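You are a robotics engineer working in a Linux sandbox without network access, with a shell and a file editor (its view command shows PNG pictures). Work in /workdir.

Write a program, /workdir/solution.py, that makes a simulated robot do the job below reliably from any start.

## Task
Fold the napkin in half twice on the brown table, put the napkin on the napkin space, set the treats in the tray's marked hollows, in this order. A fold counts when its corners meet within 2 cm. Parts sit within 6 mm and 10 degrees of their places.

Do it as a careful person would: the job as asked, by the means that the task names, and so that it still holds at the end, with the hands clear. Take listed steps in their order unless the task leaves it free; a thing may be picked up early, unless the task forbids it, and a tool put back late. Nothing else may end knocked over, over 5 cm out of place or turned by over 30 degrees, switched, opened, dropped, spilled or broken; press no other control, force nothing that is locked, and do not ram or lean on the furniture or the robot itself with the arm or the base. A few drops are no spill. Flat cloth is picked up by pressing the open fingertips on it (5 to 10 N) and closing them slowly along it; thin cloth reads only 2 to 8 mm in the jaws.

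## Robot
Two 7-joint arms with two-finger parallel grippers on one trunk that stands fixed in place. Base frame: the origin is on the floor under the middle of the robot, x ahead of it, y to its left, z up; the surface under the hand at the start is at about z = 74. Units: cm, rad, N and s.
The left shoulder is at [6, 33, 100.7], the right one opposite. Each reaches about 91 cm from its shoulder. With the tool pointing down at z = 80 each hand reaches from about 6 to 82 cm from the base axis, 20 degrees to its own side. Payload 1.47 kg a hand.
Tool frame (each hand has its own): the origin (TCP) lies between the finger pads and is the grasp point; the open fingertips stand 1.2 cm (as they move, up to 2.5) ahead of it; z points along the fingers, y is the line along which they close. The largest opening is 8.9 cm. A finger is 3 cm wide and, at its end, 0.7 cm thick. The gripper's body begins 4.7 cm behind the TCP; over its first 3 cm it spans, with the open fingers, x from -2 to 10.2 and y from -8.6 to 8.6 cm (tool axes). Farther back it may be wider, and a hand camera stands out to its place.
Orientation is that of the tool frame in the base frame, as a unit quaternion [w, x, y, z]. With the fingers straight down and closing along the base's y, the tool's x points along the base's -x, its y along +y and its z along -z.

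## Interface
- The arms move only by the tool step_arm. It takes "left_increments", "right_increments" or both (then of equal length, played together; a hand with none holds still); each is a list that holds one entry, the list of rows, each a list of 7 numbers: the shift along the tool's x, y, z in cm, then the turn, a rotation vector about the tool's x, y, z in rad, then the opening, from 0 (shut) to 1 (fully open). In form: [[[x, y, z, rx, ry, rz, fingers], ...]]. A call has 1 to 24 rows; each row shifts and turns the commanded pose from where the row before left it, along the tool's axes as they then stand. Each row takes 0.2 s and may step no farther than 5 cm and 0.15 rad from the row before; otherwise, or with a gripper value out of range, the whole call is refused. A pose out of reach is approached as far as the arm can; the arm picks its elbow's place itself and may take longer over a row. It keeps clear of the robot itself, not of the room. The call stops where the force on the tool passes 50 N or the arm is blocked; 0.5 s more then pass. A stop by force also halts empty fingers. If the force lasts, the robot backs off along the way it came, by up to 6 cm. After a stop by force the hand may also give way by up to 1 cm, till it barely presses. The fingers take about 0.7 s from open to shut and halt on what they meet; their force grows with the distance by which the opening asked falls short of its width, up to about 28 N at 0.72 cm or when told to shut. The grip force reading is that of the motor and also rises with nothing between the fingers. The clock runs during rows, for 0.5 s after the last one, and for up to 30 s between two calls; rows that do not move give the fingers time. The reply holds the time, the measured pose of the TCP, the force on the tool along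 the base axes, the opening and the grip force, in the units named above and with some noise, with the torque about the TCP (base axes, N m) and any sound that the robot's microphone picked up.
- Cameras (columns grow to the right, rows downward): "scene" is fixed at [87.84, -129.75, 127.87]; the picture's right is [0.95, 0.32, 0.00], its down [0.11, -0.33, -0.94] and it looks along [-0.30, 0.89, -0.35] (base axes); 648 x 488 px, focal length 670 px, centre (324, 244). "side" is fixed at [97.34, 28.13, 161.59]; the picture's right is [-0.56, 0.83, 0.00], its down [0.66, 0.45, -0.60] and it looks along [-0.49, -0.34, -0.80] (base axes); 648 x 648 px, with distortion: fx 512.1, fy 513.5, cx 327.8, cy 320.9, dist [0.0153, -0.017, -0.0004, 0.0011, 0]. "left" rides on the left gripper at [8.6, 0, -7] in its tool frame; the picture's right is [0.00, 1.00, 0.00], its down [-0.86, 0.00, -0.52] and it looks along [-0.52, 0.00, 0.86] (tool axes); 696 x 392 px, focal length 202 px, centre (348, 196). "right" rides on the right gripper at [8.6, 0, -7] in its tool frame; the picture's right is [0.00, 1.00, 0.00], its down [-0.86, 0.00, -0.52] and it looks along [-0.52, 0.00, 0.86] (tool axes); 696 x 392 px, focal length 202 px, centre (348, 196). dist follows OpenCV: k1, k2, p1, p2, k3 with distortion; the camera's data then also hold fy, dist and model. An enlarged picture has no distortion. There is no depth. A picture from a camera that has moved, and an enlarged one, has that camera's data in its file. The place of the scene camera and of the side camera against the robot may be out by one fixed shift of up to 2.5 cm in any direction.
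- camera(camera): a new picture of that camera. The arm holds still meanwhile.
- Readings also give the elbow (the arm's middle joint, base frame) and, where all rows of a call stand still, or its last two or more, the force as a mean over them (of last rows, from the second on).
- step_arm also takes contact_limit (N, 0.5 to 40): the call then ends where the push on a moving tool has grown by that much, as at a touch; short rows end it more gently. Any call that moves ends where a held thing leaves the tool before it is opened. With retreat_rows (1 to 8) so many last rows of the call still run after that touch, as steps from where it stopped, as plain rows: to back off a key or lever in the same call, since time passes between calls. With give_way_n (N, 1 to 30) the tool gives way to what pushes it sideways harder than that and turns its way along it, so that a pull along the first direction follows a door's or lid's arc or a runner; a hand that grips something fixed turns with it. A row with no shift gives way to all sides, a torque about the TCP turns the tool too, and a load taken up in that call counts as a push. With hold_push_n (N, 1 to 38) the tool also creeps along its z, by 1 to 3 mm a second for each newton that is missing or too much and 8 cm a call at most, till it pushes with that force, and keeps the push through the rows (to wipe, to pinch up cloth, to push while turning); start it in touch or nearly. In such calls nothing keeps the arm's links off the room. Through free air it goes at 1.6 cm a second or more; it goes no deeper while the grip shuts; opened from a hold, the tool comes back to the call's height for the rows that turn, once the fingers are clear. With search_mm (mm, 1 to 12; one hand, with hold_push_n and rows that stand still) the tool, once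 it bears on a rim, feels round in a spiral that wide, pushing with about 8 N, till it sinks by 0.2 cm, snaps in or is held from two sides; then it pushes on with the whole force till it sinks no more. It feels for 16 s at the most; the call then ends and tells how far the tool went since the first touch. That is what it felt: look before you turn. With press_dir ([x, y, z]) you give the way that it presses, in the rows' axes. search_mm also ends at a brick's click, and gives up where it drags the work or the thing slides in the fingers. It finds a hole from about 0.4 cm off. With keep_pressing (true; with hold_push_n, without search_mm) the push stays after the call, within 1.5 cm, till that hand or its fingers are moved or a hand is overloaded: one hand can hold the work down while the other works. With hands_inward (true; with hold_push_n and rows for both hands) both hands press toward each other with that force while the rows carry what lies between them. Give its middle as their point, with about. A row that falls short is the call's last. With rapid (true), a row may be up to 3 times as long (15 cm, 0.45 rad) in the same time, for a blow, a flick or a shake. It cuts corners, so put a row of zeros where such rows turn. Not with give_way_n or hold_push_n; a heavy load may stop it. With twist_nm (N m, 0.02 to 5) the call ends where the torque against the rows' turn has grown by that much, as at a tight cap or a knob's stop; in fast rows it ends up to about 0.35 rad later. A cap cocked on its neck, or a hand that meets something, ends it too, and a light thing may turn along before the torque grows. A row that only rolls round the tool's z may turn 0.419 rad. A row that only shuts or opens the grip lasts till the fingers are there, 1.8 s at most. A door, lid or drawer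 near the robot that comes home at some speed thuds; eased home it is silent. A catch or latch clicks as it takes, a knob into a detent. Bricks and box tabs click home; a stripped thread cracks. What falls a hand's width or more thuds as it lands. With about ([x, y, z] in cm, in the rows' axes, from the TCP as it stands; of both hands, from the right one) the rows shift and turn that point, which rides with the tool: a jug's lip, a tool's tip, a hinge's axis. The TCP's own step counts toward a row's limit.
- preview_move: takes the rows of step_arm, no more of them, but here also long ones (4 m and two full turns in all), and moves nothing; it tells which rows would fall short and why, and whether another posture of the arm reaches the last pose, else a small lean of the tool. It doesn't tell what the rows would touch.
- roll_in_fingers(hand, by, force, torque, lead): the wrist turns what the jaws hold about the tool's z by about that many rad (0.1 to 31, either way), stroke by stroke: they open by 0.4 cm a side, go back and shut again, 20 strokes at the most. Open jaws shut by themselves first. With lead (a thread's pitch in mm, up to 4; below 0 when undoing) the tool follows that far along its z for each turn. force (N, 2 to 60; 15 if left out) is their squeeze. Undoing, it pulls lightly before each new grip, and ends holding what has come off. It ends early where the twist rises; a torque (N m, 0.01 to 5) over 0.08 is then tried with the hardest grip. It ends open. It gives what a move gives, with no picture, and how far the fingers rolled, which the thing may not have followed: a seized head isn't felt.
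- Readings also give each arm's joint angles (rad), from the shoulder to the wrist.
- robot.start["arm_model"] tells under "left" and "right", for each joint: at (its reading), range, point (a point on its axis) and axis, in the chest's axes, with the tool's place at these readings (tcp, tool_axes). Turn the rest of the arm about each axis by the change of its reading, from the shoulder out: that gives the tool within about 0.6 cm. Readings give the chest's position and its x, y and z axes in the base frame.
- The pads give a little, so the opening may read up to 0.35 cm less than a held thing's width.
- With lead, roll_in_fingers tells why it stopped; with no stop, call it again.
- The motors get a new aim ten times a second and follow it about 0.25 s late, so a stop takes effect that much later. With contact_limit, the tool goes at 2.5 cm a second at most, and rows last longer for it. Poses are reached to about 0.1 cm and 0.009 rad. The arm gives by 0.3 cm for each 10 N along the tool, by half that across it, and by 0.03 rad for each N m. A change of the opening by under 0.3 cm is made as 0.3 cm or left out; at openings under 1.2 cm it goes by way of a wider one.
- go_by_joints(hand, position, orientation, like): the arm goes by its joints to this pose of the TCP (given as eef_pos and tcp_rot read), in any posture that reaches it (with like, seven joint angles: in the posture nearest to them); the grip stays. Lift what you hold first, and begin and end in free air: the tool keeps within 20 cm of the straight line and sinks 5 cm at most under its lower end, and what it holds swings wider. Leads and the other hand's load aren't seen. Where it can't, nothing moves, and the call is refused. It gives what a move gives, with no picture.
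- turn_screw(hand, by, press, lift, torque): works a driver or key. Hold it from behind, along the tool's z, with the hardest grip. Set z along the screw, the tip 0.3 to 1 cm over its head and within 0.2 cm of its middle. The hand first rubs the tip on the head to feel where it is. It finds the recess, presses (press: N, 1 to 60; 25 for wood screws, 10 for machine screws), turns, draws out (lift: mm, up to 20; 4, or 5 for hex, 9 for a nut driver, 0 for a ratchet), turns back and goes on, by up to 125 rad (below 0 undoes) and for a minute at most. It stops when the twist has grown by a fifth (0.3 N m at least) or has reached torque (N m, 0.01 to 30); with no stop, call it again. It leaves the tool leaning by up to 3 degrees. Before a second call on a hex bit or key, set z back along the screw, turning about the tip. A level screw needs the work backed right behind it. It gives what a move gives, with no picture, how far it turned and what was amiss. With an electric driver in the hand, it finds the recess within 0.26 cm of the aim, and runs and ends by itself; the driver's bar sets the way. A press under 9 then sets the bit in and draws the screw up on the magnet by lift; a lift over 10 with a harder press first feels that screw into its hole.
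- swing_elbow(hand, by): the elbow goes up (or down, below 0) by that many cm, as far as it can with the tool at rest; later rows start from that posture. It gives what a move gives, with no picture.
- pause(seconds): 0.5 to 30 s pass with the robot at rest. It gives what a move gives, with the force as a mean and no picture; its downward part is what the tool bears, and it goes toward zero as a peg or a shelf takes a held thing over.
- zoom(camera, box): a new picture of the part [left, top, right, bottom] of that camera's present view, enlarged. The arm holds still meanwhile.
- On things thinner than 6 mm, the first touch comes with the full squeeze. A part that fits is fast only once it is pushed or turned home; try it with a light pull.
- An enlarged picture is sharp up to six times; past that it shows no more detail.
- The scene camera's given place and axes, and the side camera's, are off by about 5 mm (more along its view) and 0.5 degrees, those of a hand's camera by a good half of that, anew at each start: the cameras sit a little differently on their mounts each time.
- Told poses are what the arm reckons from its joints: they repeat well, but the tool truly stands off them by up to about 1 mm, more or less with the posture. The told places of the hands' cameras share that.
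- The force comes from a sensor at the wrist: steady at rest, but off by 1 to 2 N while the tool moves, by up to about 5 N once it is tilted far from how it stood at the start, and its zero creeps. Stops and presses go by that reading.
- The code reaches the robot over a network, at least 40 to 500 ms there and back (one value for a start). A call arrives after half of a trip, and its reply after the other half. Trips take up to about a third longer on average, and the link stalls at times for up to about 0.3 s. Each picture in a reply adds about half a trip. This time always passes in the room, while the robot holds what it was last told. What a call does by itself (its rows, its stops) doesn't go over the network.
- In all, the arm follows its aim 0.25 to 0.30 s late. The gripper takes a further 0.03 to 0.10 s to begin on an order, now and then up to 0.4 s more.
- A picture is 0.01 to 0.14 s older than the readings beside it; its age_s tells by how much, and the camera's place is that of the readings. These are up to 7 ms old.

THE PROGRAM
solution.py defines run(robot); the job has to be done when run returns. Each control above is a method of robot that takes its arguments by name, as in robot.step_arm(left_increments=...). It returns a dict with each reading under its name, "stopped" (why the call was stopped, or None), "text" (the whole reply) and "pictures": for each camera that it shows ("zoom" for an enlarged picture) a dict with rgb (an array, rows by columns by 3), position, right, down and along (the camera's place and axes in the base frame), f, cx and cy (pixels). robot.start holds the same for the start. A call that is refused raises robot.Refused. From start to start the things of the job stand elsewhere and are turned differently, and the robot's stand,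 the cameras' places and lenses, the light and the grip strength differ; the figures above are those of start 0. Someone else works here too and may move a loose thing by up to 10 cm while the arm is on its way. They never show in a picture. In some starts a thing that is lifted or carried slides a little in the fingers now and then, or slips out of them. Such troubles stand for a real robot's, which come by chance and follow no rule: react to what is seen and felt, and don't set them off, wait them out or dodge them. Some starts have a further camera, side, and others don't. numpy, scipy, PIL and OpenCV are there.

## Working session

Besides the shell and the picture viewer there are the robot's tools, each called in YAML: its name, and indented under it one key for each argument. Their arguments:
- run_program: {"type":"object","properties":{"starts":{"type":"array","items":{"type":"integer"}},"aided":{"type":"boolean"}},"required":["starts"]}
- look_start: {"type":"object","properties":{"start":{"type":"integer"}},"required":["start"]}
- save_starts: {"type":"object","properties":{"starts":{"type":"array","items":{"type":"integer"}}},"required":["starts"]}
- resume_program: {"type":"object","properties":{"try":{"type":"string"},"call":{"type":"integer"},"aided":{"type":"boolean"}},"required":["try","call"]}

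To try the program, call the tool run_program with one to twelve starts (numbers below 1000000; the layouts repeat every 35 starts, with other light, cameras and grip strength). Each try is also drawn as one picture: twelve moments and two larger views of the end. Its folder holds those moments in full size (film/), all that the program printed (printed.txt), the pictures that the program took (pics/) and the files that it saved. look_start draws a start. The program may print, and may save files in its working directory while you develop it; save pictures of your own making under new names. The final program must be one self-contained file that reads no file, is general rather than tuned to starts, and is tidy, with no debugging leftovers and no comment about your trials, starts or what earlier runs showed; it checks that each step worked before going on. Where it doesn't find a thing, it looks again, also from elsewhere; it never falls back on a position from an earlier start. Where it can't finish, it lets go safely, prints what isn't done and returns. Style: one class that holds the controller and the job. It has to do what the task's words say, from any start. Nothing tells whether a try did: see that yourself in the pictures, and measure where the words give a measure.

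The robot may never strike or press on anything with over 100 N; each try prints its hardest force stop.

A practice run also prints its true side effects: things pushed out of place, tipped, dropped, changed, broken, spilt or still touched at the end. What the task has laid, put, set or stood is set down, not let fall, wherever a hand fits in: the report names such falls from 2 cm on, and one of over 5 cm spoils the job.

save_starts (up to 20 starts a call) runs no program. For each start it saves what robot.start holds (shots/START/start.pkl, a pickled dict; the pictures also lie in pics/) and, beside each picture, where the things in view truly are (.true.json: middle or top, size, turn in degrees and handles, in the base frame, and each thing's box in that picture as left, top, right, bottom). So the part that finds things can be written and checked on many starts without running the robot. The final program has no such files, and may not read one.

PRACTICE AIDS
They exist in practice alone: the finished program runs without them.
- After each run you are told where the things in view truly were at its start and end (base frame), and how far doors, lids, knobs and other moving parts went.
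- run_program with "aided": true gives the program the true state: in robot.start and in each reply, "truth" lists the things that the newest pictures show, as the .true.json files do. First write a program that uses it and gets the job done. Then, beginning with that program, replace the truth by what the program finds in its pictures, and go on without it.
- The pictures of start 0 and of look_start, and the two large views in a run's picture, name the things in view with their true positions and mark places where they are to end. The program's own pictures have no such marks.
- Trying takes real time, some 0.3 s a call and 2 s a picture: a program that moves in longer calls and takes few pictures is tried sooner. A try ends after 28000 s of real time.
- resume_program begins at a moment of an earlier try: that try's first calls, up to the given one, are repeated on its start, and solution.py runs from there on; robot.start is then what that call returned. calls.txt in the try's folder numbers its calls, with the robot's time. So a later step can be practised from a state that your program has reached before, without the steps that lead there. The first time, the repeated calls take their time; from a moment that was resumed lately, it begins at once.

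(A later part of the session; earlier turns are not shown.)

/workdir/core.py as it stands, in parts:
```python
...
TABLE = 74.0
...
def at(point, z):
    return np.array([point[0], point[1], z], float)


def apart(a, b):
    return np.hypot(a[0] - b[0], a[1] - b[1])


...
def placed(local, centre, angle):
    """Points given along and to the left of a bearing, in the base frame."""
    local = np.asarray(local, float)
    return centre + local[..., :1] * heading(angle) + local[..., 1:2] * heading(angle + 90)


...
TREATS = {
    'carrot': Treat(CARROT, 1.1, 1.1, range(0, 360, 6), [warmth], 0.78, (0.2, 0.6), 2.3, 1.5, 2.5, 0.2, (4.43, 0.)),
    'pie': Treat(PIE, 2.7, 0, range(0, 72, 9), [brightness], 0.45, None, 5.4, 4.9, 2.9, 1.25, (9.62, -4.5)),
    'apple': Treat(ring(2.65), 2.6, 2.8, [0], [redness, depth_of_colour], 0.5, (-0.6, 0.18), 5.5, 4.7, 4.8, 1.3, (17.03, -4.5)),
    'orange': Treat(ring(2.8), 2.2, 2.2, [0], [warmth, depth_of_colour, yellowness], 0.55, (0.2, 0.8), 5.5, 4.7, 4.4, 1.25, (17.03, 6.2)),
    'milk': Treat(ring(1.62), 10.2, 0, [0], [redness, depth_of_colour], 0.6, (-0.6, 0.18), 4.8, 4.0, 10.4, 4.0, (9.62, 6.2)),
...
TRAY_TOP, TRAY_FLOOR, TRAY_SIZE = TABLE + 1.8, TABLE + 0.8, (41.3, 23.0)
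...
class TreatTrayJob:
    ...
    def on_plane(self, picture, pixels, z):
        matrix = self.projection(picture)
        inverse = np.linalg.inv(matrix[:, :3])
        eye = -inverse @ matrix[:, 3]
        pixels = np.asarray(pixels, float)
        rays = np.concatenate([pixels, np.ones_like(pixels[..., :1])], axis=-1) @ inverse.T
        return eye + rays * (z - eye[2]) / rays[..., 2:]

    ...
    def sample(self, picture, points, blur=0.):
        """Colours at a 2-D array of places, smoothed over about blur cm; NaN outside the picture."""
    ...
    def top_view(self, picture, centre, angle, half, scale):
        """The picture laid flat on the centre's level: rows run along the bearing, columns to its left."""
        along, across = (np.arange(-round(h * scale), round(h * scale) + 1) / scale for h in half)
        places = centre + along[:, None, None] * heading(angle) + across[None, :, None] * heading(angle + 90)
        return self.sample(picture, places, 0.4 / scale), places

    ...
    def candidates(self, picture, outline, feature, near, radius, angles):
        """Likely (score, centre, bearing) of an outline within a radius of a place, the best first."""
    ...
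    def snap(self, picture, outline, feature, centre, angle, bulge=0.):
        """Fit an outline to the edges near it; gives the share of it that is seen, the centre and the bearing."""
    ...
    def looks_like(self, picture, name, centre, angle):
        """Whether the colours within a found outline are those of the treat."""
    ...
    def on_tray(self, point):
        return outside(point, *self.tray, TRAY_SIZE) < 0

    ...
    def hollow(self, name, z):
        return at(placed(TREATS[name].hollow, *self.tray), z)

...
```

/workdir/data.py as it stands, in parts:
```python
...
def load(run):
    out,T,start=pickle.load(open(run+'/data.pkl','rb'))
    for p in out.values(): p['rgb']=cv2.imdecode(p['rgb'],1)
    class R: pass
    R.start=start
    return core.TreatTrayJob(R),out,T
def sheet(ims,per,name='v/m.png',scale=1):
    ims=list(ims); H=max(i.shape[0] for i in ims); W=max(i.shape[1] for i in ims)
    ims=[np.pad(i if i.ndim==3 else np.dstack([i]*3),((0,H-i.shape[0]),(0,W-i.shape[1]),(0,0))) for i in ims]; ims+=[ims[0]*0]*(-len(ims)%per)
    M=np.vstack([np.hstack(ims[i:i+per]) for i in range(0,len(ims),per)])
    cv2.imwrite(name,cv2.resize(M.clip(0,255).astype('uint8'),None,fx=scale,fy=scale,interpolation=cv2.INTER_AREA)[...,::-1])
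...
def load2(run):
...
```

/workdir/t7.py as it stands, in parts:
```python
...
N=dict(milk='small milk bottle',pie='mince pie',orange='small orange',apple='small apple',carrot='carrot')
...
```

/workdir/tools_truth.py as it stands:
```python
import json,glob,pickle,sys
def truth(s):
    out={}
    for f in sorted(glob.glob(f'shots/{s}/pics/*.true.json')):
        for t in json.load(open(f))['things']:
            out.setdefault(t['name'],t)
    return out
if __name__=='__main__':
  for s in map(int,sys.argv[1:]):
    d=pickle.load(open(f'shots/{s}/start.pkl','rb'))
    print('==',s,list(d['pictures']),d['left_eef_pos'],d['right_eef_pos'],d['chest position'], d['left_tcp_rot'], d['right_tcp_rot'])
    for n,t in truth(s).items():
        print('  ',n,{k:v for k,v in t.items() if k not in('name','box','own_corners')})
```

```bash
cd /workdir && cat src/g_cloth.py
```

```text
    # ---------------------------------------------------------------- napkin

    def see_napkin(self):
        """Look where the napkin lies, and that it lies as neatly as it should; gives its middle and bearing."""
        near, angle, size = self.napkin
        for farther, swing in (0, 0), (10, 40), (16, -40):
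            view = self.look('right', near, 0.4 * size[0] + 12 + farther, 0.5 * size[0] + 24 + farther, swing)
            found = self.find_napkin(view, size, near, 12, angle + np.arange(-30, 31, 2.))
            self.note('stray', found and self.stray_cloth(view, *found, size))
            if found and (size == OPEN or self.stray_cloth(view, *found, size) < 3):
                self.napkin = *found, size
                self.note_treats(view, found[0])
                return found
        raise Failed('I do not see the napkin lie flat with its corners together')

    def hindrance(self, waypoints, patches, things):
        """How badly these poses, and these patches (middle, bearing, size) of cloth, fit the arms and the things."""
        total = sum(max(0, 1.3 - outside(things, *patch).min(initial=99)) for patch in patches)
        for waypoint in waypoints:
            for hand, (position, axes, _) in waypoint.items():
                total += 2 * self.strain(hand, position, axes) + max(0, 2 - clearance(position, axes, 5, things))
        return total

    def plan_fold(self, fold, middle, toward):
        """The (end, direction, lean) that suits this fold and the step after it best."""
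        hold, things, (low, high) = fold.hold, self.things(), self.bounds
        size = hold.length + hold.drag + hold.tail + 5, fold.size[1] + 1.5

        def plan(values):
            return at(values, TABLE), values[2], np.clip(values[3], 0, fold.lean)

        def cost(values):
            end, direction, lean = plan(values)
            steps = sum(laying(hold, middle, toward, end, direction, lean), [])[::2]
            poses = [on_crease(hold, *step) for step in steps + leaving(*steps[-1])[-2:]]
            laid, bed = (end - distance * heading(direction) for distance in (fold.behind, size[0] / 2 - 3))
            rim = placed(rectangle(*size), bed, direction)
            if fold.result == STRIP:
                poses += [on_crease(SECOND_FOLD.hold, laid + z * UP, direction + 90) for z in (0, 14)]
            else:
                poses += [scooping(CARRYING, laid, direction, 9, 4, rise) for rise in (0, 3)]
                rim = np.r_[rim, [laid + 11.5 * heading(direction)]]
            patches = [(tip, turned, (7, size[1])) for tip, turned, _ in steps[1:4]] + [(bed, direction, size)] * 4
            overhang = max(0, low[0] - rim[:, 0].min(), (rim[:, :2] - high).max())
            unusual = ((direction - fold.direction) / 20) ** 2 + ((values[3] - fold.lean) / 22) ** 2
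            return self.hindrance(poses, patches, things) + 4 * overhang + unusual + apart(end, HANDY) / 30

        fits, spread = [], np.r_[np.zeros((1, 4)), np.diag([-6, 8, 12, -8])]
        for place, share in (HANDY, 1), (middle[:2], 0.4):
            first = np.array([*place, fold.direction, share * fold.lean])
            fits.append(optimize.minimize(cost, first, method='Nelder-Mead',
                                          options=dict(initial_simplex=first + spread, xatol=0.3, fatol=0.03)))
        best = min(fits, key=lambda fit: fit.fun)
        self.note('plan', best.fun, best.x, best.nfev)
        return plan(best.x)

    def reaching(self, hold, *step):
        """Waypoint on a crease, with the right hand leant outward as far as its reach needs."""
        for more in range(0, 15, 2):
            waypoint = on_crease(hold._replace(splay=dict(hold.splay, right=hold.splay['right'] + more)), *step)
            if self.spare_reach('right', *waypoint['right'][:2]) > 0.9:
                break
        return waypoint

    def aim(self, fold, hands):
        """Hover over the fold line and give each hand's pose on it as its own camera sees it, or None."""
        hold, (middle, toward, _) = fold.hold, self.napkin
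        hover = self.reaching(hold._replace(half=max(hold.half, 11)), middle + 13 * UP, toward, 0, fold.opening)
        if not all([self.travel(hand, *hover[hand]) for hand in hands]):
            return None
        poses = {}
        for hand in hands:
            mark = placed((0, fold.marks[hand]), middle, toward)
            view = self.shoot(hand, mark, 18)
            whole, seen = self.find_napkin(view, fold.size, middle, 11, [toward]), self.crossing(view, mark, toward, 2.2)
            self.note('mark', hand, None if seen is None else (seen, seen - mark))
            if seen is None or whole and abs((whole[0] - middle) @ heading(toward)) > 3:
                return None
            along, across = (seen - mark) @ np.c_[heading(toward), heading(toward + 90)]
            offset = np.add(fold.offsets[hand], (along, np.clip(across, -0.7, 0.7)))
            poses[hand] = self.reaching(hold, placed(offset, middle, toward), toward)[hand]
        return poses

    def pinch(self, poses, opening):
        """Press the open fingertips on the cloth and close them slowly along it."""
        sunk = tip_ahead(0) - tip_ahead(opening) - 0.9
        self.follow([{hand: (position + sunk * axes[:, 2] + z * UP, axes, opening)
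                      for hand, (position, axes, _) in poses.items()} for z in (5, 0)])
        for _ in range(4):
            count = int(max(self.width(hand) for hand in poses) / 0.8) + 3
            shares = np.r_[np.ones(3), np.linspace(1, 0, count + 1), 0, 0]
            rows = {hand + '_increments': [[[0] * 6 + [share * min(self.width(hand) / FULL_OPENING, 1)] for share in shares]]
                    for hand in poses}
            if not self.call('step_arm', hold_push_n=7, **rows)['stopped']:
                break
        self.opening.update(dict.fromkeys(poses, 0.))
        self.note('pinch', [(hand, self.width(hand)) for hand in poses])

    def take_up(self, fold):
        """Pinch the fold line with both hands; a hand that misses a layer aims afresh and tries again."""
        missed = HANDS
        for attempt in range(3):
            if not (poses := self.aim(fold, missed)):
                break
            self.pinch(poses, min(fold.opening + 0.4 * attempt, FULL_OPENING))
            missed = [hand for hand in HANDS if not fold.least <= self.width(hand) < 1]
            if not missed:
                return True
            self.open_hands(missed)
        if holding := [hand for hand in HANDS if hand not in missed]:
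            self.open_hands(holding)
        return False

    def open_hands(self, hands):
        poses = {hand: self.pose(hand) for hand in hands}
        self.follow([{hand: (position + z * UP, axes, opening) for hand, (position, axes) in poses.items()}
                     for z, opening in ((0.3, 1.5), (0.3, 3), (0.3, 4.5), (6, 4.5))])

    def lead(self, hold, steps):
        """Take held cloth through these steps, going on after a stop for as long as it stays in the jaws."""
        route = [self.reaching(hold, *step) for step in steps]
        for _ in range(3):
            if self.follow(route, step=2.2) or min(self.width(hand) for hand in hold.splay) < 0.05:
                break
            here = self.pose('right')[0]
            route = route[np.argmin([np.linalg.norm(waypoint['right'][0] - here) for waypoint in route]):]

    def lay(self, hold, stages):
        for steps in stages:
            self.lead(hold, steps)
        self.follow([self.reaching(hold, *step) for step in leaving(*stages[-1][-1])])

    def fold(self, fold):
        """Lift the napkin by its middle line, so that it hangs double, and lay it down again."""
        for _ in range(4):
            middle, toward = self.napkin[:2]
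            end, direction, lean = self.plan_fold(fold, middle, toward)
            if self.take_up(fold):
                left, right = (position + tip_ahead(0) * axes[:, 2] for position, axes in map(self.pose, HANDS))
                hold = fold.hold._replace(half=apart(left, right) / 2)
                self.lay(hold, laying(hold, (left + right) / 2, toward, end, direction, lean))
                self.napkin = end - fold.behind * heading(direction), direction + fold.quarter, fold.result
            self.park('left')
            self.see_napkin()
            if self.napkin[2] == fold.result:
                return
        raise Failed('I cannot get hold of the napkin')

    def plan_transfer(self, middle, toward):
        """The hold and stages that take the folded napkin to its space, over the side of the tray that suits best."""
        space, treats, plans = placed(NAPKIN_SPACE, *self.tray), self.obstacles(), []
        for (quarter, awkward), lean in itertools.product(((0, 0), (-90, 1), (90, 1), (180, 5)), (28, 14)):
            direction = toward + wrap(self.tray[1] + quarter - toward - 20) + 20
            hold = CARRYING._replace(back_to_back=direction > toward)
            trip = placed((4.8, 0), middle, toward), toward, placed((4.8, SCOOP_ASIDE - 0.8), space, direction), direction, lean
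            under = np.min([outside(treats, tip - 1.5 * heading(turned), turned, (8, 18))
                            for tip, turned, _ in ferrying(*trip)[1]], axis=0) < 1
            stages = ferrying(*trip, treats[under, 2].max(initial=0) + 16)
            poses = [on_crease(hold, *step) for step in sum(stages, [])[::2] + leaving(*stages[-1][-1])[-4:]]
            lane = placed((-15.5, 0), space, direction), direction, (11, 17)
            cost = self.hindrance(poses, [lane] * 4, treats) + awkward + abs(direction - toward) / 100 - lean / 14
            plans.append((cost, hold, stages))
        self.note('transfer', [(cost, stages[-1][-1][1], stages[1][0][0][2]) for cost, _, stages in plans])
        return min(plans, key=lambda plan: plan[0])[1:]

    def scoop(self, hold, middle, toward, depth):
        """Slide one finger under the second crease and shut the other on it; True if all layers are in the jaws."""
        pose = functools.partial(scooping, hold, middle, toward)
        if not self.travel('right', *pose(9, 4, 12)['right']):
            return False
        self.follow([pose(9, 4, rise) for rise in (4, 0)])
        self.follow([pose(8 - depth, opening) for opening in (*np.linspace(4, 0, 9), 0, 0)], step=0.7)
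        self.note('scoop', self.width('right'))
        if self.width('right') > 0.175:
            return True
        self.follow([pose(8 - depth, opening) for opening in (1, 2, 3)] + [pose(10, 3, rise) for rise in (0.5, 10)], step=2)
        return False

    def move_napkin(self):
        """Put the folded napkin on its space."""
        for attempt in range(4):
            self.view_tray()
            middle, toward = self.see_napkin()
            middle = placed((0, SCOOP_ASIDE), middle, toward)
            hold, stages = self.plan_transfer(middle, toward)
            if self.scoop(hold, middle, toward, 3.2 + 0.4 * attempt):
                break
        else:
            raise Failed('I cannot get hold of the folded napkin')
        self.lay(hold, stages)
        self.napkin = at(placed(NAPKIN_SPACE, *self.tray), TRAY_FLOOR + 0.2), stages[-1][-1][1], SQUARE
        self.see_napkin()
```

```bash
cd /workdir && cat src/h_treats.py src/i_job.py; cat exp/devbase.py exp/full.py; cat t11.py t12.py
```

```text
    # ---------------------------------------------------------------- treats

    def hunt(self, name, spot):
        """Enter where a wide view of a spot shows the treat, on the table or astray on the tray."""
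        view = self.look('right', at(spot, TABLE), 30, 48)
        self.find_tray(view, self.tray[0], 12)
        if name in self.note_treats(view, spot):
            return True
        astray = self.find_treat(view, name, spot, 30, TRAY_TOP, self.on_tray)
        if astray:
            self.treats[name] = astray
        return bool(astray)

    def locate(self, name):
        """Look at a treat from straight above, hunting for it if it is not where it was last seen."""
        last = [None, self.treats[name][0]] if name in self.treats else []
        for spot in last + [(70, -30), (66, 0), (62, -55), self.tray[0], (48, 25)]:
            if spot is not None and not self.hunt(name, spot):
                continue
            for _ in range(3):
                near = self.treats[name][0]
                floor = self.floor_under(name, near)
                views = (self.look('right', at(near, floor + TREATS[name].level), 14, 28, 0, slant) for slant in (0, -22))
                if not (found := next(filter(None, (self.find_treat(view, name, near, 13, floor) for view in views)), None)):
                    break
                self.treats[name] = found
                if apart(found[0], near) < 2.5 and floor == self.floor_under(name, found[0]):
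                    return found
        raise Failed('I cannot find it')

    def floor_under(self, name, point):
        if not self.on_tray(point):
            return TABLE
        in_space = (point - self.tray[0]) @ heading(self.tray[1]) < 1.3
        return TRAY_FLOOR + 0.5 if in_space or apart(point, self.hollow(name, 0)) < 1.3 else TRAY_TOP

    @staticmethod
    def holding_pose(name, centre, floor, side, lean, roll=0.):
        """Pose of the hand round a treat that stands on a floor, with the camera on the given side."""
        treat = TREATS[name]
        axes = turn(heading(side), roll) @ leaning(side + 180, lean) @ pointing_down(side)
        lowest = np.abs(axes[2]) @ [1.3, treat.width / 2 + 0.5, tip_ahead(treat.width)]
        contact = at(centre, floor + min(treat.level, treat.grip + 1.5))
        return contact + axes[:, 2] * (floor + treat.grip + lowest - contact[2]) / axes[2, 2], axes

    def best_hold(self, name, centre, floor, axis, leans, rolls=(0,)):
        """The (merit, side, lean, roll) that is within reach and keeps the hand farthest from the other treats."""
        out, obstacles = self.outward('right', centre), self.obstacles(name)
        swings = [wrap(axis + k - out) for k in (0, 180)] if name == 'carrot' else range(-120, 121, 10)
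        options = []
        for swing, lean, roll in itertools.product(swings, leans, rolls):
            position, axes = self.holding_pose(name, centre, floor, out + swing, lean, roll)
            strain = max(self.strain('right', position + z * UP, axes) for z in (0, 8)) + max(abs(swing) - 155, 0)
            room = clearance(position, axes, TREATS[name].width + 2, obstacles)
            merit = min(room, 2.5) - 3 * strain - abs(swing) / 200 - abs(lean - 14) / 30 - abs(roll) / 20
            options.append((merit, out + swing, lean, roll))
        return max(options)

    def plan_pick(self, name):
        centre, angle = self.treats[name]
        rolls = (0, -8, 8, -16, 16, -24, 24) if name == 'carrot' else (0,)
        return self.best_hold(name, centre, self.floor_under(name, centre), angle, (2, 8, 14, 20, 26, 32), rolls)

    def find_stem(self, name, centre):
        """Which way a fruit's stem points, or None if it shows from no side."""
        evidence = 0
        for swing, slant in (0, 0), (0, -35), (0, 35), (90, 0):
            view = self.look('right', centre, 5, 24, swing, slant)
            evidence = evidence + self.stem_evidence(view, name, centre)
            stem = DIRECTIONS[evidence.argmax()]
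            self.note('stem', name, slant, evidence.max(), tilt(stem), bearing(stem))
            if tilt(stem) < 10 and evidence.max() > 0.1:
                break
        return stem if evidence.max() > 0.1 else None

    def turn_upright(self, name, stem):
        """Take a fruit that lies askew, pitch the hand so that the stem comes up as far as may be, and set it down."""
        centre, wide = self.treats[name][0], TREATS[name].width + 2.2
        centre = at(centre, self.floor_under(name, centre) + TREATS[name].width / 2)
        things = self.obstacles(name) if self.on_tray(centre) else self.things(name)
        options = []
        for side in self.outward('right', centre) + np.arange(-120, 121, 10):
            poses = []
            for lean in range(-20, 61, 5):
                axes = leaning(side + 180, lean) @ pointing_down(side)
                position = centre - 1.3 * axes[:, 2]
                if not self.strain('right', position + 4 * UP, axes) and clearance(position, axes, wide, things) > 0.7:
                    poses.append((position, axes))
            options += [(tilt(last[1] @ first[1].T @ stem) + (tilt(-first[1][:, 2]) + tilt(-last[1][:, 2])) / 20, first, last)
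                        for first, last in itertools.permutations(poses, 2)]
        if not options:
            return
        left, first, last = min(options, key=lambda option: option[0])
        self.note('upright', left, [(bearing(axes[:, 0]), np.degrees(np.arcsin(axes[2, 0]))) for _, axes in (first, last)])
        if self.travel('right', first[0] + 7 * UP, first[1], wide) and self.grip(name, *first):
            self.follow([{'right': (position + 1.2 * UP, axes, None)} for position, axes in (first, last)], step=2)
            self.move('right', last[0] - 0.9 * UP, last[1], step=0.15, contact_limit=3)
            self.let_go(wide)

    def grip(self, name, position, axes):
        """Lower the open hand round a treat and shut it; if that fails, lift it clear again."""
        treat = TREATS[name]
        self.move('right', position, step=0.5, contact_limit=8)
        if self.is_at('right', position, axes):
            self.set_opening('right', treat.squeeze + np.array([1.6, 1.2, 0.8, 0.4, 0, 0]))
            if self.holds(name):
                return True
        self.let_go(treat.width + 2.2)
        return False

    def holds(self, name):
        treat = TREATS[name]
        return treat.squeeze + 0.12 < self.width('right') < treat.width + 0.6 and self.now['right_finger_force'] > 1.5

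    def pick(self, name, wary):
        """Take a treat; gives the hand's lean, or None if it has to be tried afresh."""
        treat = TREATS[name]
        centre, angle = self.locate(name)
        floor = self.floor_under(name, centre)
        _, side, lean, roll = self.plan_pick(name)
        position, axes = self.holding_pose(name, centre, floor, side, lean, roll)
        wide = treat.width + 2.2
        if not self.travel('right', position + (treat.height - treat.grip + 3) * UP, axes, wide):
            return None
        view = self.shoot('right', centre, 8)
        fits = [self.snap(view, treat.outline, feature, centre, angle, treat.bulge) for feature in treat.features]
        self.note('again', name, [(share, again - centre) for share, again, _ in fits])
        if wary and not any(share > 0.5 and apart(again, centre) < 0.7 for share, again, _ in fits):
            return None
        return lean if self.grip(name, position, axes) else None

    def set_opening(self, hand, openings):
        position, axes = self.pose(hand)
        self.follow([{hand: (position, axes, opening)} for opening in openings])

    def let_go(self, opening):
        position, axes = self.pose('right')
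        self.set_opening('right', [*np.linspace(self.width('right'), opening, 5)[1:], opening])
        self.follow([{'right': (position + z * UP, axes, None)} for z in (1, 3, 11)], step=3)

    def lowest_route(self, name, start, end):
        """Path for a held treat that bends round the others, and the level to keep its underside at."""
        others, share = self.obstacles(name), np.linspace(0, 1, 13)[:, None]
        lowest = TRAY_TOP + 1.5 if len(self.treats) == len(TREATS) else TABLE + 6
        routes = []
        for bend in 0, -4, 4, -8, 8, -12, 12:
            path = start + share * (end - start) + bend * np.sin(np.pi * share) * heading(bearing(end - start) + 90)
            gaps = np.linalg.norm(others[:, None, :2] - path[None, 2:-2, :2], axis=2).min(1)
            level = max(lowest, others[gaps < (8.5 if name == 'carrot' else 6.5), 2].max(initial=0) + 1.2,
                        others[gaps < 12, 2].max(initial=0) - 4)
            far = max(apart(point, self.shoulder('right')) - apart(start, self.shoulder('right')) for point in path)
            if bend == 0 or (far < 2 and path[:, 0].min() > end[0] - 2):
                routes.append((level + 0.1 * abs(bend), level, path))
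        return min(routes, key=lambda route: route[0])[1:]

    def carry(self, name, target, floor):
        """Carry the held treat low, to above the pose in which it would stand on the floor."""
        start, axes = self.pose('right')
        level, path = self.lowest_route(name, start, target[0])
        height = level + target[0][2] - floor
        swings = [wrap(bearing(a[:, 0]) - self.outward('right', p)) for p, a in ((start, axes), target)]
        lean = np.degrees(np.arcsin(target[1][2, 0]))
        route = [(start + 0.7 * UP, axes), (at(start, height), axes)] if start[2] < height - 0.7 else []
        for share, point in zip(np.linspace(0, 1, 13)[2::2], path[2::2]):
            side = self.outward('right', point) + np.interp(share, (0, 1), swings)
            route.append((at(point, height), leaning(side + 180, lean) @ pointing_down(side)))
        self.follow([{'right': (*pose, None)} for pose in route], step=2.5)

    def seat(self, name, lean):
        """Carry the held treat to its hollow and set it down there; False if it is lost on the way."""
        origin = self.pose('right')
        floor = TRAY_TOP if name == 'carrot' else TRAY_FLOOR
        for _ in range(5):
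            hollow = self.hollow(name, 0)
            side = self.best_hold(name, hollow, floor, self.tray[1] + 90, (lean,))[1]
            self.carry(name, self.holding_pose(name, hollow, floor, side, lean), floor)
            for rise in 0, 7, 14:
                if rise:
                    self.move('right', self.pose('right')[0] + 7 * UP)
                if not self.holds(name):
                    self.treats[name] = at(self.pose('right')[0], TABLE + TREATS[name].level), 0.
                    return False
                if self.find_tray(self.shoot('right', at(hollow, TRAY_TOP), 18 + rise), self.tray[0], 12):
                    break
            if apart(hollow, self.hollow(name, 0)) < 1:
                break
        if name == 'carrot':
            side += wrap(self.tray[1] + 90 - side, 180)
        position, axes = self.holding_pose(name, self.hollow(name, 0), floor, side, lean)
        self.follow([{'right': (at(position, z), axes, None)} for z in (self.pose('right')[0][2], position[2] + 2.4)], step=2)
        self.move('right', position - 0.3 * UP, axes, step=0.15, contact_limit=4)
        high = self.pose('right')[0][2] - position[2]
        self.note('down', name, high, self.width('right'))
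        if high > 1.6 and not self.now['stopped'] and self.holds(name):
            self.put_down(name, origin)
            return False
        if 0.75 < high < 1.6 and name in ('pie', 'milk') and self.holds(name):
            still = [[[0, 0, 0, 0, 0, 0, self.opening['right'] / FULL_OPENING]] * 3]
            self.call('step_arm', right_increments=still, hold_push_n=5, search_mm=5, press_dir=(-axes[2]).tolist())
            self.note('search', self.pose('right')[0] - position)
        self.treats[name] = self.hollow(name, TRAY_FLOOR + TREATS[name].level), self.tray[1] + 90
        self.let_go(TREATS[name].width + 1.8)
        return True

    def put_down(self, name, origin):
        """Take the held treat back to where it was picked up."""
        self.carry(name, origin, self.floor_under(name, origin[0]))
        self.move('right', origin[0] - 0.3 * UP, origin[1], step=0.3, contact_limit=4)
        self.let_go(TREATS[name].width + 1.8)

    def sits(self, view, name):
        """Whether a picture of the tray shows the treat in its hollow."""
        hollow = self.hollow(name, TRAY_FLOOR + TREATS[name].level)
        found = self.find_treat(view, name, hollow, 3, TRAY_FLOOR)
        self.note('sits', name, found and (found[0] - hollow, wrap(found[1] - self.tray[1] - 90, 180)))
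        return bool(found) and apart(found[0], hollow) < (0.38 if name == 'carrot' else 0.48)

    def inspect(self, names):
        """Look which of these treats sit in their hollows; a doubtful one is looked at from elsewhere too."""
        view = self.view_tray(10, 36)
        self.seated |= set(names)
        for name in [name for name in names if not self.sits(view, name)]:
            for swing, slant in (30, 0), (0, -22):
                view = self.look('right', self.hollow(name, TRAY_FLOOR + TREATS[name].level), 20, 34, swing, slant)
                self.find_tray(view, self.tray[0], 12)
                if self.sits(view, name):
                    break
            else:
                self.seated.remove(name)

    def refresh(self, names):
        """Look again where these treats stand, from further places while some are not seen."""
        known = [self.treats[name][0] for name in names if name in self.treats]
        unseen = {name for name in names if name not in self.treats or not self.on_tray(self.treats[name][0])}
        for spot in [np.mean(known, axis=0) if known else (68, -22), (70, -38), (68, -6)]:
            if unseen:
                unseen -= self.note_treats(self.look('right', at(spot, TABLE), 30, 46), spot)

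    def set_treats(self):
        tries = dict.fromkeys(TREATS, 0)
        while waiting := [name for name in TREATS if name not in self.seated and tries[name] < 7]:
            self.refresh(waiting)
            name = max(waiting, key=lambda n: min(self.plan_pick(n)[0], 0.8) - tries[n] / 2 if n in self.treats else 0)
            tries[name] += 1
            try:
                lean = self.pick(name, wary=tries[name] % 3 > 0)
                self.note('picked', name, lean, self.width('right'), self.now['right_finger_force'])
                if lean is not None and self.seat(name, lean):
                    self.inspect([name, *self.seated])
            except Failed as trouble:
                print(f'The {name}: {trouble}.')
                tries[name] += 2
        if missing := [name for name in TREATS if name not in self.seated]:
            raise Failed(f"I cannot seat the {', the '.join(missing)}")


    # ------------------------------------------------------------------- job

    def withdraw(self, hand):
        """Set down whatever a hand still holds, and take it clear of the table."""
        if 0.05 < self.width(hand) and self.opening[hand] < self.width(hand) and self.now[hand + '_finger_force'] > 1.5:
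            self.move(hand, at(self.pose(hand)[0], TABLE + 3), step=0.5, contact_limit=5)
            self.set_opening(hand, np.linspace(self.width(hand), min(self.width(hand) + 3, FULL_OPENING), 5))
        self.park(hand)

    def work(self):
        steps = {'look round': self.survey,
                 'fold the napkin in half': lambda: self.fold(FIRST_FOLD),
                 'fold it in half again': lambda: self.fold(SECOND_FOLD),
                 'put it on the napkin space': self.move_napkin,
                 'set the treats in their hollows': self.set_treats}
        for number, step in enumerate(steps.values()):
            try:
                step()
            except (Failed, self.robot.Refused) as trouble:
                print(f"{trouble}. Not done: {'; '.join(list(steps)[number:])}.")
                break
        else:
            print('The napkin lies folded on its space and all treats sit in their hollows.')
        for hand in HANDS:
            self.withdraw(hand)

    def note(self, *a):
        pass


def run(robot):
    TreatTrayJob(robot).work()

import pickle,time,traceback,os,re
np.set_printoptions(precision=2,suppress=True,linewidth=200,legacy='1.25')
def fmt(x):
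    if isinstance(x,(float,np.floating)): return '%.2f'%x
    if isinstance(x,(tuple,list)): return '('+' '.join(map(fmt,x))+')'
    return str(x).replace('\n',' | ')
TN=dict(milk='small milk bottle',pie='mince pie',orange='small orange',apple='small apple',carrot='carrot',tray='wooden treat tray',napkin='napkin')
class Dev(TreatTrayJob):
    def __init__(s,robot):
        super().__init__(robot); s.T={}; s.t0=time.time(); s.sheet=[]; s.start_no=int(re.search(r'start(\d+)',os.getcwd()).group(1)); s.eat(robot.start); s.n=0
    def eat(s,r):
        for t in r.get('truth') or []:
            k={v:k for k,v in TN.items()}.get(t['name'])
            if k: s.T[k]=t
    def note(s,*a):
        with open('log.txt','a') as f: print('%d|%.0f'%(s.n,s.now['time_s']),*map(fmt,a),file=f)
    def call(s,c,**k):
        s.n+=1
        try: r=super().call(c,**k)
        except s.robot.Refused as e: s.note('REFUSED',c,str(e)[:200]); raise
        s.eat(r)
        if r.get('stopped') and 'contact_limit' not in k: s.note('STOPPED',c,r['stopped'],r['text'][:200])
        if c=='zoom' and k['camera'] in HANDS:
            with open('cams.txt','a') as f: print(s.n,k['camera'],*s.mount[k['camera']],file=f)
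        return r
    def follow(s,w,*a,**k):
        ok=super().follow(w,*a,**k)
        if not ok and not s.now['stopped']: s.note('SHORT',{h:(s.pose(h)[0]-w[-1][h][0]).round(1) for h in w[-1]},s.now['text'][:200])
        return ok
    def snapshot(s,tag,c,rad=24,cam='scene'):
        P=s.robot.start['pictures'][cam]; H,W=P['rgb'].shape[:2]
        v=np.array(c,float)-P['position']; z=v@P['along']; u=P['cx']+P['f']*(v@P['right'])/z; w=P['cy']+P['f']*(v@P['down'])/z
        a=P['f']*rad/z; b=a*.75
        r=s.call('zoom',camera=cam,box=[int(np.clip(u-a,0,W-20)),int(np.clip(w-b,0,H-20)),int(np.clip(u+a,20,W)),int(np.clip(w+b,20,H))])
        im=cv2.resize(r['pictures']['zoom']['rgb'][...,::-1],(400,300),interpolation=cv2.INTER_AREA)
        cv2.putText(im,tag,(4,16),0,.55,(255,255,0),2); s.sheet.append(im)
        ims=s.sheet+[im*0]*(-len(s.sheet)%4)
        cv2.imwrite('sheet.png',np.vstack([np.hstack(ims[i:i+4]) for i in range(0,len(ims),4)]))
    def report_treats(s):
        out=[]
        if 'tray' not in s.T: return ''
        for n in TREATS:
            t=s.T[n]; h=placed(TREATS[n].hollow,np.array(s.T['tray']['centre']),s.tray[1])
            out.append('%s %.2f z%.1f t%s'%(n[:3],apart(t['centre'],h),t['centre'][2],t['tilt']))
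        return ' '.join(out)
def guarded(f):
    def run(robot):
        j=Dev(robot)
        try: f(j)
        except Exception as e:
            j.note(traceback.format_exc()); print('EXC',repr(e)[:100])
    return run
class Dev(Dev):
    def cloth(s,tag,rad=16,c=None):
        m,a,size=s.napkin; s.snapshot(tag,m if c is None else c,rad)
        t=s.T.get('napkin')
        if not t: return
        c=np.array(t['own_corners']); B=np.c_[heading(a),heading(a+90),UP]; k=(c-m)@B
        if size==STRIP: s.gap=max(np.linalg.norm(c[0]-c[3]),np.linalg.norm(c[1]-c[2]))
        else: s.gap=max(np.linalg.norm(p-q) for p in c for q in c)
        s.note('CLOTH',tag,'gap',s.gap,'along',k[:,0].round(1),'across',k[:,1].round(1),'z',c[:,2],'top',t['top_z'],'open',t['lies_open'],'ctr',((np.array(t['centre'])-m)@B).round(1),'at',m,a)
        s.gaps=getattr(s,'gaps',[])+['%s %.1f'%(tag,s.gap)]
    def see_napkin(s):
        before=s.napkin
        try: return super().see_napkin()
        finally:
            s.note('expected-off',(s.napkin[0]-before[0])@np.c_[heading(before[1]),heading(before[1]+90)],s.napkin[1]-before[1])
            s.cloth({OPEN:'open',STRIP:'strip',SQUARE:'square' if s.napkin[0][2]<74.5 else 'tray'}[s.napkin[2]],20 if s.napkin[2]!=SQUARE else 13)
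    def lead(s,hold,steps):
        super().lead(hold,steps); s.note('led',[s.width(h) for h in hold.splay],'real %.0f'%(time.time()-s.t0))
        if len(steps)==10:
            s.snapshot('hang',steps[-1][0]-7*UP,18); t=s.T.get('napkin'); a=steps[-1][1]
            if t: s.note('HANG',((np.array(t['own_corners'])-steps[-1][0])@np.c_[heading(a),heading(a+90),UP]).T.round(1).tolist())
    def pinch(s,poses,opening):
        super().pinch(poses,opening); s.ws=getattr(s,'ws',[])+[s.width(h) for h in poses]
class Dev(Dev):
    def landed(s,tag):
        t=s.T.get('napkin')
        if t: s.note('landed',tag,(np.array(t['centre'])-placed(NAPKIN_SPACE,*s.tray))@np.c_[heading(s.napkin[1]),heading(s.napkin[1]+90)],wrap(s.napkin[1]-s.tray[1],90),'top',t['top_z'])
    def move_napkin(s):
        super().move_napkin(); s.landed('laid')
        m,a,_=s.napkin
        def pose(x,y,z,op=FULL_OPENING,side=a-90): return {'right':(at(placed((x,y),m,a),TRAY_FLOOR+z+tip_ahead(op)),pointing_down(side),op)}
        s.travel('right',*pose(0,0,10)['right'])
        route=[]
        for x,y in (1.5,6.3),(-1.5,6.3),(1.5,-6.3),(-1.5,-6.3): route+=[pose(x,y,4),pose(x,y,.45),pose(x,y,.45),pose(x,y,4)]
        s.follow(route,step=2)
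        s.see_napkin(); s.landed('patted')
        m,a,_=s.napkin
        err=at(placed(NAPKIN_SPACE,*s.tray)-placed((-1,.7),m,a),0); s.note('err',err@np.c_[heading(a),heading(a+90)])
        s.travel('right',*pose(0,0,10)['right']); s.follow([pose(0,0,3),pose(0,0,.5)],step=2)
        R=s.pose('right')[1]
        if np.linalg.norm(err)<.5: err=err/np.linalg.norm(err)*.5
        rows=[[0]*6+[1]]*4+[[*(R.T@err/5),0,0,0,1]]*5+[[0]*6+[1]]*2
        s.call('step_arm',right_increments=[rows],hold_push_n=6); s.note('nudge',err@np.c_[heading(a),heading(a+90)],s.now['right_ft_force'])
        s.move('right',s.pose('right')[0]+6*UP)
        s.see_napkin(); s.landed('nudged')
@guarded
def run(j):
    try: j.work()
    finally: print(*getattr(j,'gaps',[]),j.report_treats(),'real %.0f'%(time.time()-j.t0))
"""wide search over stored pictures; shows finds that are neither at the start place nor in the hollow"""
import data,core,numpy as np,glob,sys,pickle,cv2
from core import *
from t7 import N
from multiprocessing import Pool
def one(r):
    s=int(r.split('start')[1]); j,P,T=data.load2(r); P=[dict(p,hand='right') for p in P if p['rgb'].shape[:2]==(392,696)][13::int(sys.argv[1])]; out=[]
    j.tray=at(T['wooden treat tray']['centre'],TRAY_TOP),T['wooden treat tray']['yaw']; last={}
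    for p in P:
        if p['position'][2]<98: continue
        c=j.on_plane(p,[348,196],75)
        for k in TREATS:
          for fl,ok in (TABLE,lambda x:not j.on_tray(x)),(TRAY_TOP,j.on_tray):
            f=j.find_treat(p,k,c,34 if fl==TABLE else 24,fl,ok)
            if f and (N[k] not in T or apart(f[0],T[N[k]]['centre'])>1.2) and apart(f[0],j.hollow(k,0))>2 and apart(f[0],last.get(k,(0,0)))>1:
                last[k]=f[0]
                im=np.nan_to_num(j.top_view(p,f[0],180,(7,7),7)[0]).astype('uint8'); cv2.putText(im,'%d %s %d'%(s,k[0],p['n']),(1,10),0,.38,(0,255,255),1); out.append(im)
    return out
if __name__=='__main__':
    R=sum(Pool(2).map(one,[r for p in sys.argv[2:] for r in sorted(glob.glob(f'runs/{p}*'))]),[]); print(len(R)); data.sheet(R[:216],18)
import data,core,numpy as np
from core import *
np.set_printoptions(precision=2,suppress=True,linewidth=200)
ims=[]
for r,k,n in [('040_start422','carrot',170),('040_start422','carrot',224),('040_start432','carrot',220),('040_start436','carrot',110),('040_start438','carrot',100),('023_start8','carrot',158),('040_start432','orange',131),('031_start78','orange',107),('023_start3','orange',116),('023_start5','orange',120)]:
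    j,P,T=data.load2('runs/'+r); p=[dict(q,hand='right') for q in P if q['n']==n][0]; c=j.on_plane(p,[348,196],75); t=TREATS[k]
    j.tray=at(T['wooden treat tray']['centre'],TRAY_TOP),T['wooden treat tray']['yaw']
    for fl in TABLE,TRAY_TOP:
      for f in t.features:
        for sc,ce,an in [x for x in j.candidates(p,t.outline,f,at(c,fl+t.level),34,t.turns) if x[0]>t.least and j.on_tray(x[1])==(fl>74)][:6]:
            if j.looks_like(p,k,ce,an):
                sh,c2,a2=j.snap(p,t.outline,f,ce,an,t.bulge)
                if sh>.65:
                    print(r[9:],k,n,f.__name__,'%.2f %.2f'%(sc,sh),ce,c2-ce,j.looks_like(p,k,c2,a2))
                    im=np.nan_to_num(j.top_view(p,ce,180,(7,7),10)[0]).astype('uint8'); ims.append(data.label(im,r[9:]))
data.sheet(ims,13)
```

```bash
cd /workdir && cat data.py t7.py | head -120; ls runs | tail -30 | head -5; ls runs/044_start841 2>/dev/null
```

```text
import pickle,cv2,numpy as np,importlib,sys
sys.path.insert(0,'/workdir')
import core
def load(run):
    out,T,start=pickle.load(open(run+'/data.pkl','rb'))
    for p in out.values(): p['rgb']=cv2.imdecode(p['rgb'],1)
    class R: pass
    R.start=start
    return core.TreatTrayJob(R),out,T
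def sheet(ims,per,name='v/m.png',scale=1):
    ims=list(ims); H=max(i.shape[0] for i in ims); W=max(i.shape[1] for i in ims)
    ims=[np.pad(i if i.ndim==3 else np.dstack([i]*3),((0,H-i.shape[0]),(0,W-i.shape[1]),(0,0))) for i in ims]; ims+=[ims[0]*0]*(-len(ims)%per)
    M=np.vstack([np.hstack(ims[i:i+per]) for i in range(0,len(ims),per)])
    cv2.imwrite(name,cv2.resize(M.clip(0,255).astype('uint8'),None,fx=scale,fy=scale,interpolation=cv2.INTER_AREA)[...,::-1])
import glob,json,re
from tools_truth import truth
def load2(run):
    s=int(run.split('start')[1]); calls={}
    for l in open(run+'/calls.txt'):
        m=re.match(r'\s*(\d+)',l)
        if m: calls[int(m[1])]=l
    pics=[]
    for f in sorted(glob.glob(run+'/pics/*_zoom.json')):
        d=json.load(open(f)); p={k:(np.array(v) if isinstance(v,list) else v) for k,v in d.items()}
        p['rgb']=cv2.imread(f[:-4]+'png')[...,::-1].copy(); p['n']=int(f.split('/')[-1][:3]); pics.append(p)
    class R: pass
    R.start=pickle.load(open('shots/0/start.pkl','rb'))
    return core.TreatTrayJob(R),pics,truth(s%35) if s%35<20 else None
def each():
    for s,(r,m) in sorted(pickle.load(open('mounts.pkl','rb')).items()):
        j,P,T=load2(r); j.mount=m
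        for p,h in zip(P,'left right left left left right right right right right right right right right'.split()): p['hand']=h
        yield s,j,P,T
def pics(run):
    """zoom pictures of a Dev run by call number"""
    j,P,T=load2(run); out={}
    cams=[l.split() for l in open(run+'/cams.txt')]
    P=[p for p in P if p['rgb'].shape[:2]==(392,696)]
    for p,c in zip(P,cams):
        p['hand']=c[1]; j.mount[c[1]]=np.array(c[2:],float); out[int(c[0])]=p
    return j,out
def label(im,t):
    im=np.ascontiguousarray(np.nan_to_num(im).clip(0,255).astype('uint8')); cv2.putText(im,str(t),(4,22),0,.8,(0,255,255),2); return im
"""treat detection over all stored right-hand pictures; misses between detections are shown"""
import data,core,numpy as np,glob,re,sys,pickle,cv2,os
from core import *
from tools_truth import truth
from multiprocessing import Pool
N=dict(milk='small milk bottle',pie='mince pie',orange='small orange',apple='small apple',carrot='carrot')
def one(r):
    s=int(r.split('start')[1]); j,P,T=data.load2(r); P=[dict(p,hand='right') for p in P if p['rgb'].shape[:2]==(392,696)]
    j.tray=at(T['wooden treat tray']['centre'],TRAY_TOP),T['wooden treat tray']['yaw']; out=[]
    for k in TREATS:
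        if N[k] not in T: continue
        for where,c,fl in ('table',at(T[N[k]]['centre'],TABLE+TREATS[k].level),TABLE),('tray',j.hollow(k,TRAY_FLOOR+TREATS[k].level),TRAY_FLOOR):
            seq=[]
            for p in P:
                u=j.pixels(p,placed(TREATS[k].outline[:,:2]*1.1,c,T[N[k]]['yaw'] if where=='table' else j.tray[1]+90)); v=c-p['position']; d=np.linalg.norm(v)
                if v@p['along']<=0 or d>62 or d<24 or u.min()<0 or u[:,0].max()>695 or u[:,1].max()>391 or -v[2]/d<.78: continue
                y=(u[:,1].max()-p['cy'])/p['f']
                if y>.2: continue
                f=j.find_treat(p,k,c,3,fl); ok=bool(f) and apart(f[0],c)<1.5
                crop=np.nan_to_num(j.top_view(p,c,180,(7,7),7)[0]).astype('uint8')
                seq.append((ok,p['n'],crop,f and f[0]-c))
            oks=[i for i,x in enumerate(seq) if x[0]]
            for i,x in enumerate(seq):
                present=(i<=oks[-1] if where=='table' else i>=oks[0]) if oks else where=='table'
                out.append((r[5:8]+'_%d'%s,k,where,present,*x))
    return out
if __name__=='__main__':
    runs=[r for p in sys.argv[1:] for r in sorted(glob.glob(f'runs/{p}*'))]
    R=sum(Pool(2).map(one,runs),[]); pickle.dump(R,open('/tmp/t7.pkl','wb'))
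    for k in TREATS: print(k,[(w,sum(x[4] for x in R if x[1:4]==(k,w,True)),sum(1 for x in R if x[1:4]==(k,w,True))) for w in('table','tray')])
    ims=[]
    for x in R:
        if x[3] and not x[4]:
            im=x[6].copy(); cv2.putText(im,'%s %s %d'%(x[0][4:],x[1][0],x[5]),(1,10),0,.38,(0,255,255),1); ims.append(im)
    print(len(ims)); data.sheet(ims[:180],18)
042_start595
042_start599
042_start602
042_start604
042_start612
calls.txt
film
film.png
log.txt
pics
printed.txt
sheet.png
solution.py
```

```bash
cd /workdir && cat > t13.py <<'EOF'
"""all passing fits with extra measures -> /tmp/t13.pkl"""
import data,core,numpy as np,glob,sys,pickle,cv2
from core import *
from t7 import N
from multiprocessing import Pool
def one(r):
    s=int(r.split('start')[1]); j,P,T=data.load2(r); P=[dict(p,hand='right') for p in P if p['rgb'].shape[:2]==(392,696)][10::int(sys.argv[1])]; out=[]
    j.tray=at(T['wooden treat tray']['centre'],TRAY_TOP),T['wooden treat tray']['yaw']
    for p in P:
        if p['position'][2]<98: continue
        c=j.on_plane(p,[348,196],75)
        for k,t in TREATS.items():
          for fl,ok in (TABLE,lambda x:not j.on_tray(x)),(TRAY_TOP,j.on_tray):
            got=[]
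            for f in t.features:
              for sc,ce,an in [x for x in j.candidates(p,t.outline,f,at(c,fl+t.level),45 if fl==TABLE else 24,t.turns) if x[0]>t.least and ok(x[1])][:6]:
                if not j.looks_like(p,k,ce,an): continue
                sh,c2,a2=j.snap(p,t.outline,f,ce,an,t.bulge)
                if sh<=.65: continue
                true=(N[k] in T and apart(c2,T[N[k]]['centre'])<1.5) or apart(c2,j.hollow(k,0))<2
                ins=j.sample(p,placed(np.array([.35,.55,.75])[:,None,None]*t.outline[:,:2],c2,a2)).reshape(-1,3)
                rim=j.sample(p,(placed(t.outline[:,:2]-.8*t.outline[:,2:],c2,a2))[None])[0]
                got.append(dict(run=r[5:8]+'_%d'%s,n=p['n'],k=k,fl=fl,f=f.__name__,sc=sc,sh=sh,shift=apart(c2,ce),again=j.looks_like(p,k,c2,a2),true=true,c=c2,ins=ins,rim=rim,d=np.linalg.norm(c2-p['position']),cos=(p['position']-c2)[2]/np.linalg.norm(c2-p['position']),
                     im=np.nan_to_num(j.top_view(p,c2,180,(7,7),7)[0]).astype('uint8')))
            out+=got
    return out
if __name__=='__main__':
    R=sum(Pool(2).map(one,[r for p in sys.argv[2:] for r in sorted(glob.glob(f'runs/{p}*'))]),[]); print(len(R)); pickle.dump(R,open('/tmp/t13.pkl','wb'))
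EOF
time python t13.py 3 040 031 023
```

```text
1392
real	4m27.351s
user	8m16.018s
sys	0m3.587s
```

```bash
cd /workdir && cat > t14.py <<'EOF'
import pickle,numpy as np,data,cv2,sys
R=pickle.load(open('/tmp/t13.pkl','rb'))
np.set_printoptions(precision=2,suppress=True,linewidth=200)
ims=[];seen=set()
for k in 'carrot','orange','apple','pie','milk':
    X=[r for r in R if r['k']==k]; T=[r for r in X if r['true']]; F=[r for r in X if not r['true']]
    print(k,len(T),len(F))
    for key in 'sc','sh','shift','again','d','cos': print('  ',key,np.percentile([float(r[key]) for r in T],[0,1,5,50,95,99,100]),np.percentile([float(r[key]) for r in F] or [0],[0,25,50,75,100]))
    for r in F:
        key=(r['run'],k,*np.round(r['c'][:2]/3))
        if key in seen: continue
        seen.add(key)
        im=cv2.resize(r['im'],None,fx=1.1,fy=1.1); cv2.putText(im,'%s %s %d'%(r['run'][4:],k[0],r['n']),(1,10),0,.38,(0,255,255),1); cv2.putText(im,'%.2f %.2f %.1f%s'%(r['sc'],r['sh'],r['shift'],'' if r['again'] else 'X'),(1,104),0,.36,(0,255,255),1); ims.append(im)
data.sheet(ims,14)
EOF
python t14.py
```

```text
carrot 152 16
   sc [0.78 0.79 0.84 0.95 0.98 0.98 0.98] [0.78 0.8  0.82 0.89 0.9 ]
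   sh [0.65 0.71 0.91 1.   1.   1.02 1.04] [0.67 0.69 0.75 0.76 0.83]
   shift [0.02 0.03 0.06 0.19 0.47 0.68 0.78] [0.08 0.22 0.33 0.49 0.79]
   again [1. 1. 1. 1. 1. 1. 1.] [1. 1. 1. 1. 1.]
   d [23.53 27.89 27.94 40.46 51.8  59.51 60.45] [31.41 38.9  39.75 46.78 62.32]
   cos [0.73 0.74 0.77 0.98 1.   1.   1.  ] [0.75 0.86 0.93 0.94 0.96]
orange 385 25
   sc [0.55 0.56 0.72 0.97 0.99 0.99 0.99] [0.55 0.97 0.98 0.98 0.99]
   sh [0.67 0.67 0.72 1.   1.   1.06 1.12] [0.67 0.72 0.81 1.   1.  ]
   shift [0.01 0.02 0.05 0.15 0.43 0.75 1.08] [0.02 0.07 0.11 0.22 0.52]
   again [1. 1. 1. 1. 1. 1. 1.] [1. 1. 1. 1. 1.]
   d [23.08 24.28 27.92 44.7  55.28 62.52 65.49] [26.36 27.97 27.97 44.08 48.57]
   cos [0.64 0.76 0.78 0.95 1.   1.   1.  ] [0.81 0.97 1.   1.   1.  ]
apple 244 29
   sc [0.52 0.53 0.65 0.94 0.99 0.99 0.99] [0.57 0.89 0.93 0.98 0.99]
   sh [0.68 0.78 0.83 0.97 1.   1.02 1.06] [0.67 0.83 0.86 0.97 1.  ]
   shift [0.01 0.02 0.03 0.14 0.59 1.04 1.23] [0.04 0.11 0.14 0.19 0.48]
   again [1. 1. 1. 1. 1. 1. 1.] [1. 1. 1. 1. 1.]
   d [26.3  26.55 27.89 41.08 50.67 57.29 62.02] [24.11 28.14 35.9  43.36 47.61]
   cos [0.69 0.71 0.85 0.97 1.   1.   1.  ] [0.81 0.93 0.97 0.99 1.  ]
pie 150 13
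   sc [0.47 0.52 0.64 0.76 0.83 0.85 0.86] [0.48 0.69 0.77 0.82 0.84]
   sh [0.68 0.82 0.89 1.   1.   1.03 1.1 ] [0.91 0.97 1.   1.   1.  ]
   shift [0.01 0.03 0.05 0.13 0.23 0.3  0.4 ] [0.07 0.08 0.11 0.16 0.24]
   again [1. 1. 1. 1. 1. 1. 1.] [1. 1. 1. 1. 1.]
   d [26.6  27.85 27.94 35.32 53.18 60.85 63.76] [27.45 29.4  35.37 43.21 51.82]
   cos [0.68 0.7  0.78 0.98 1.   1.   1.  ] [0.76 0.95 0.98 0.99 1.  ]
milk 276 102
   sc [0.62 0.63 0.78 0.97 0.99 1.   1.  ] [0.66 0.86 0.92 0.94 1.  ]
   sh [0.67 0.69 0.78 0.94 1.   1.01 1.1 ] [0.67 0.67 0.72 0.81 1.  ]
   shift [0.01 0.03 0.06 0.15 0.3  0.52 0.77] [0.03 0.11 0.18 0.31 0.75]
   again [0. 1. 1. 1. 1. 1. 1.] [0. 1. 1. 1. 1.]
   d [15.81 15.84 20.59 36.35 46.3  51.31 58.25] [16.03 21.13 22.25 28.04 48.09]
   cos [0.67 0.74 0.77 0.95 1.   1.   1.  ] [0.74 0.92 0.97 0.99 1.  ]
```

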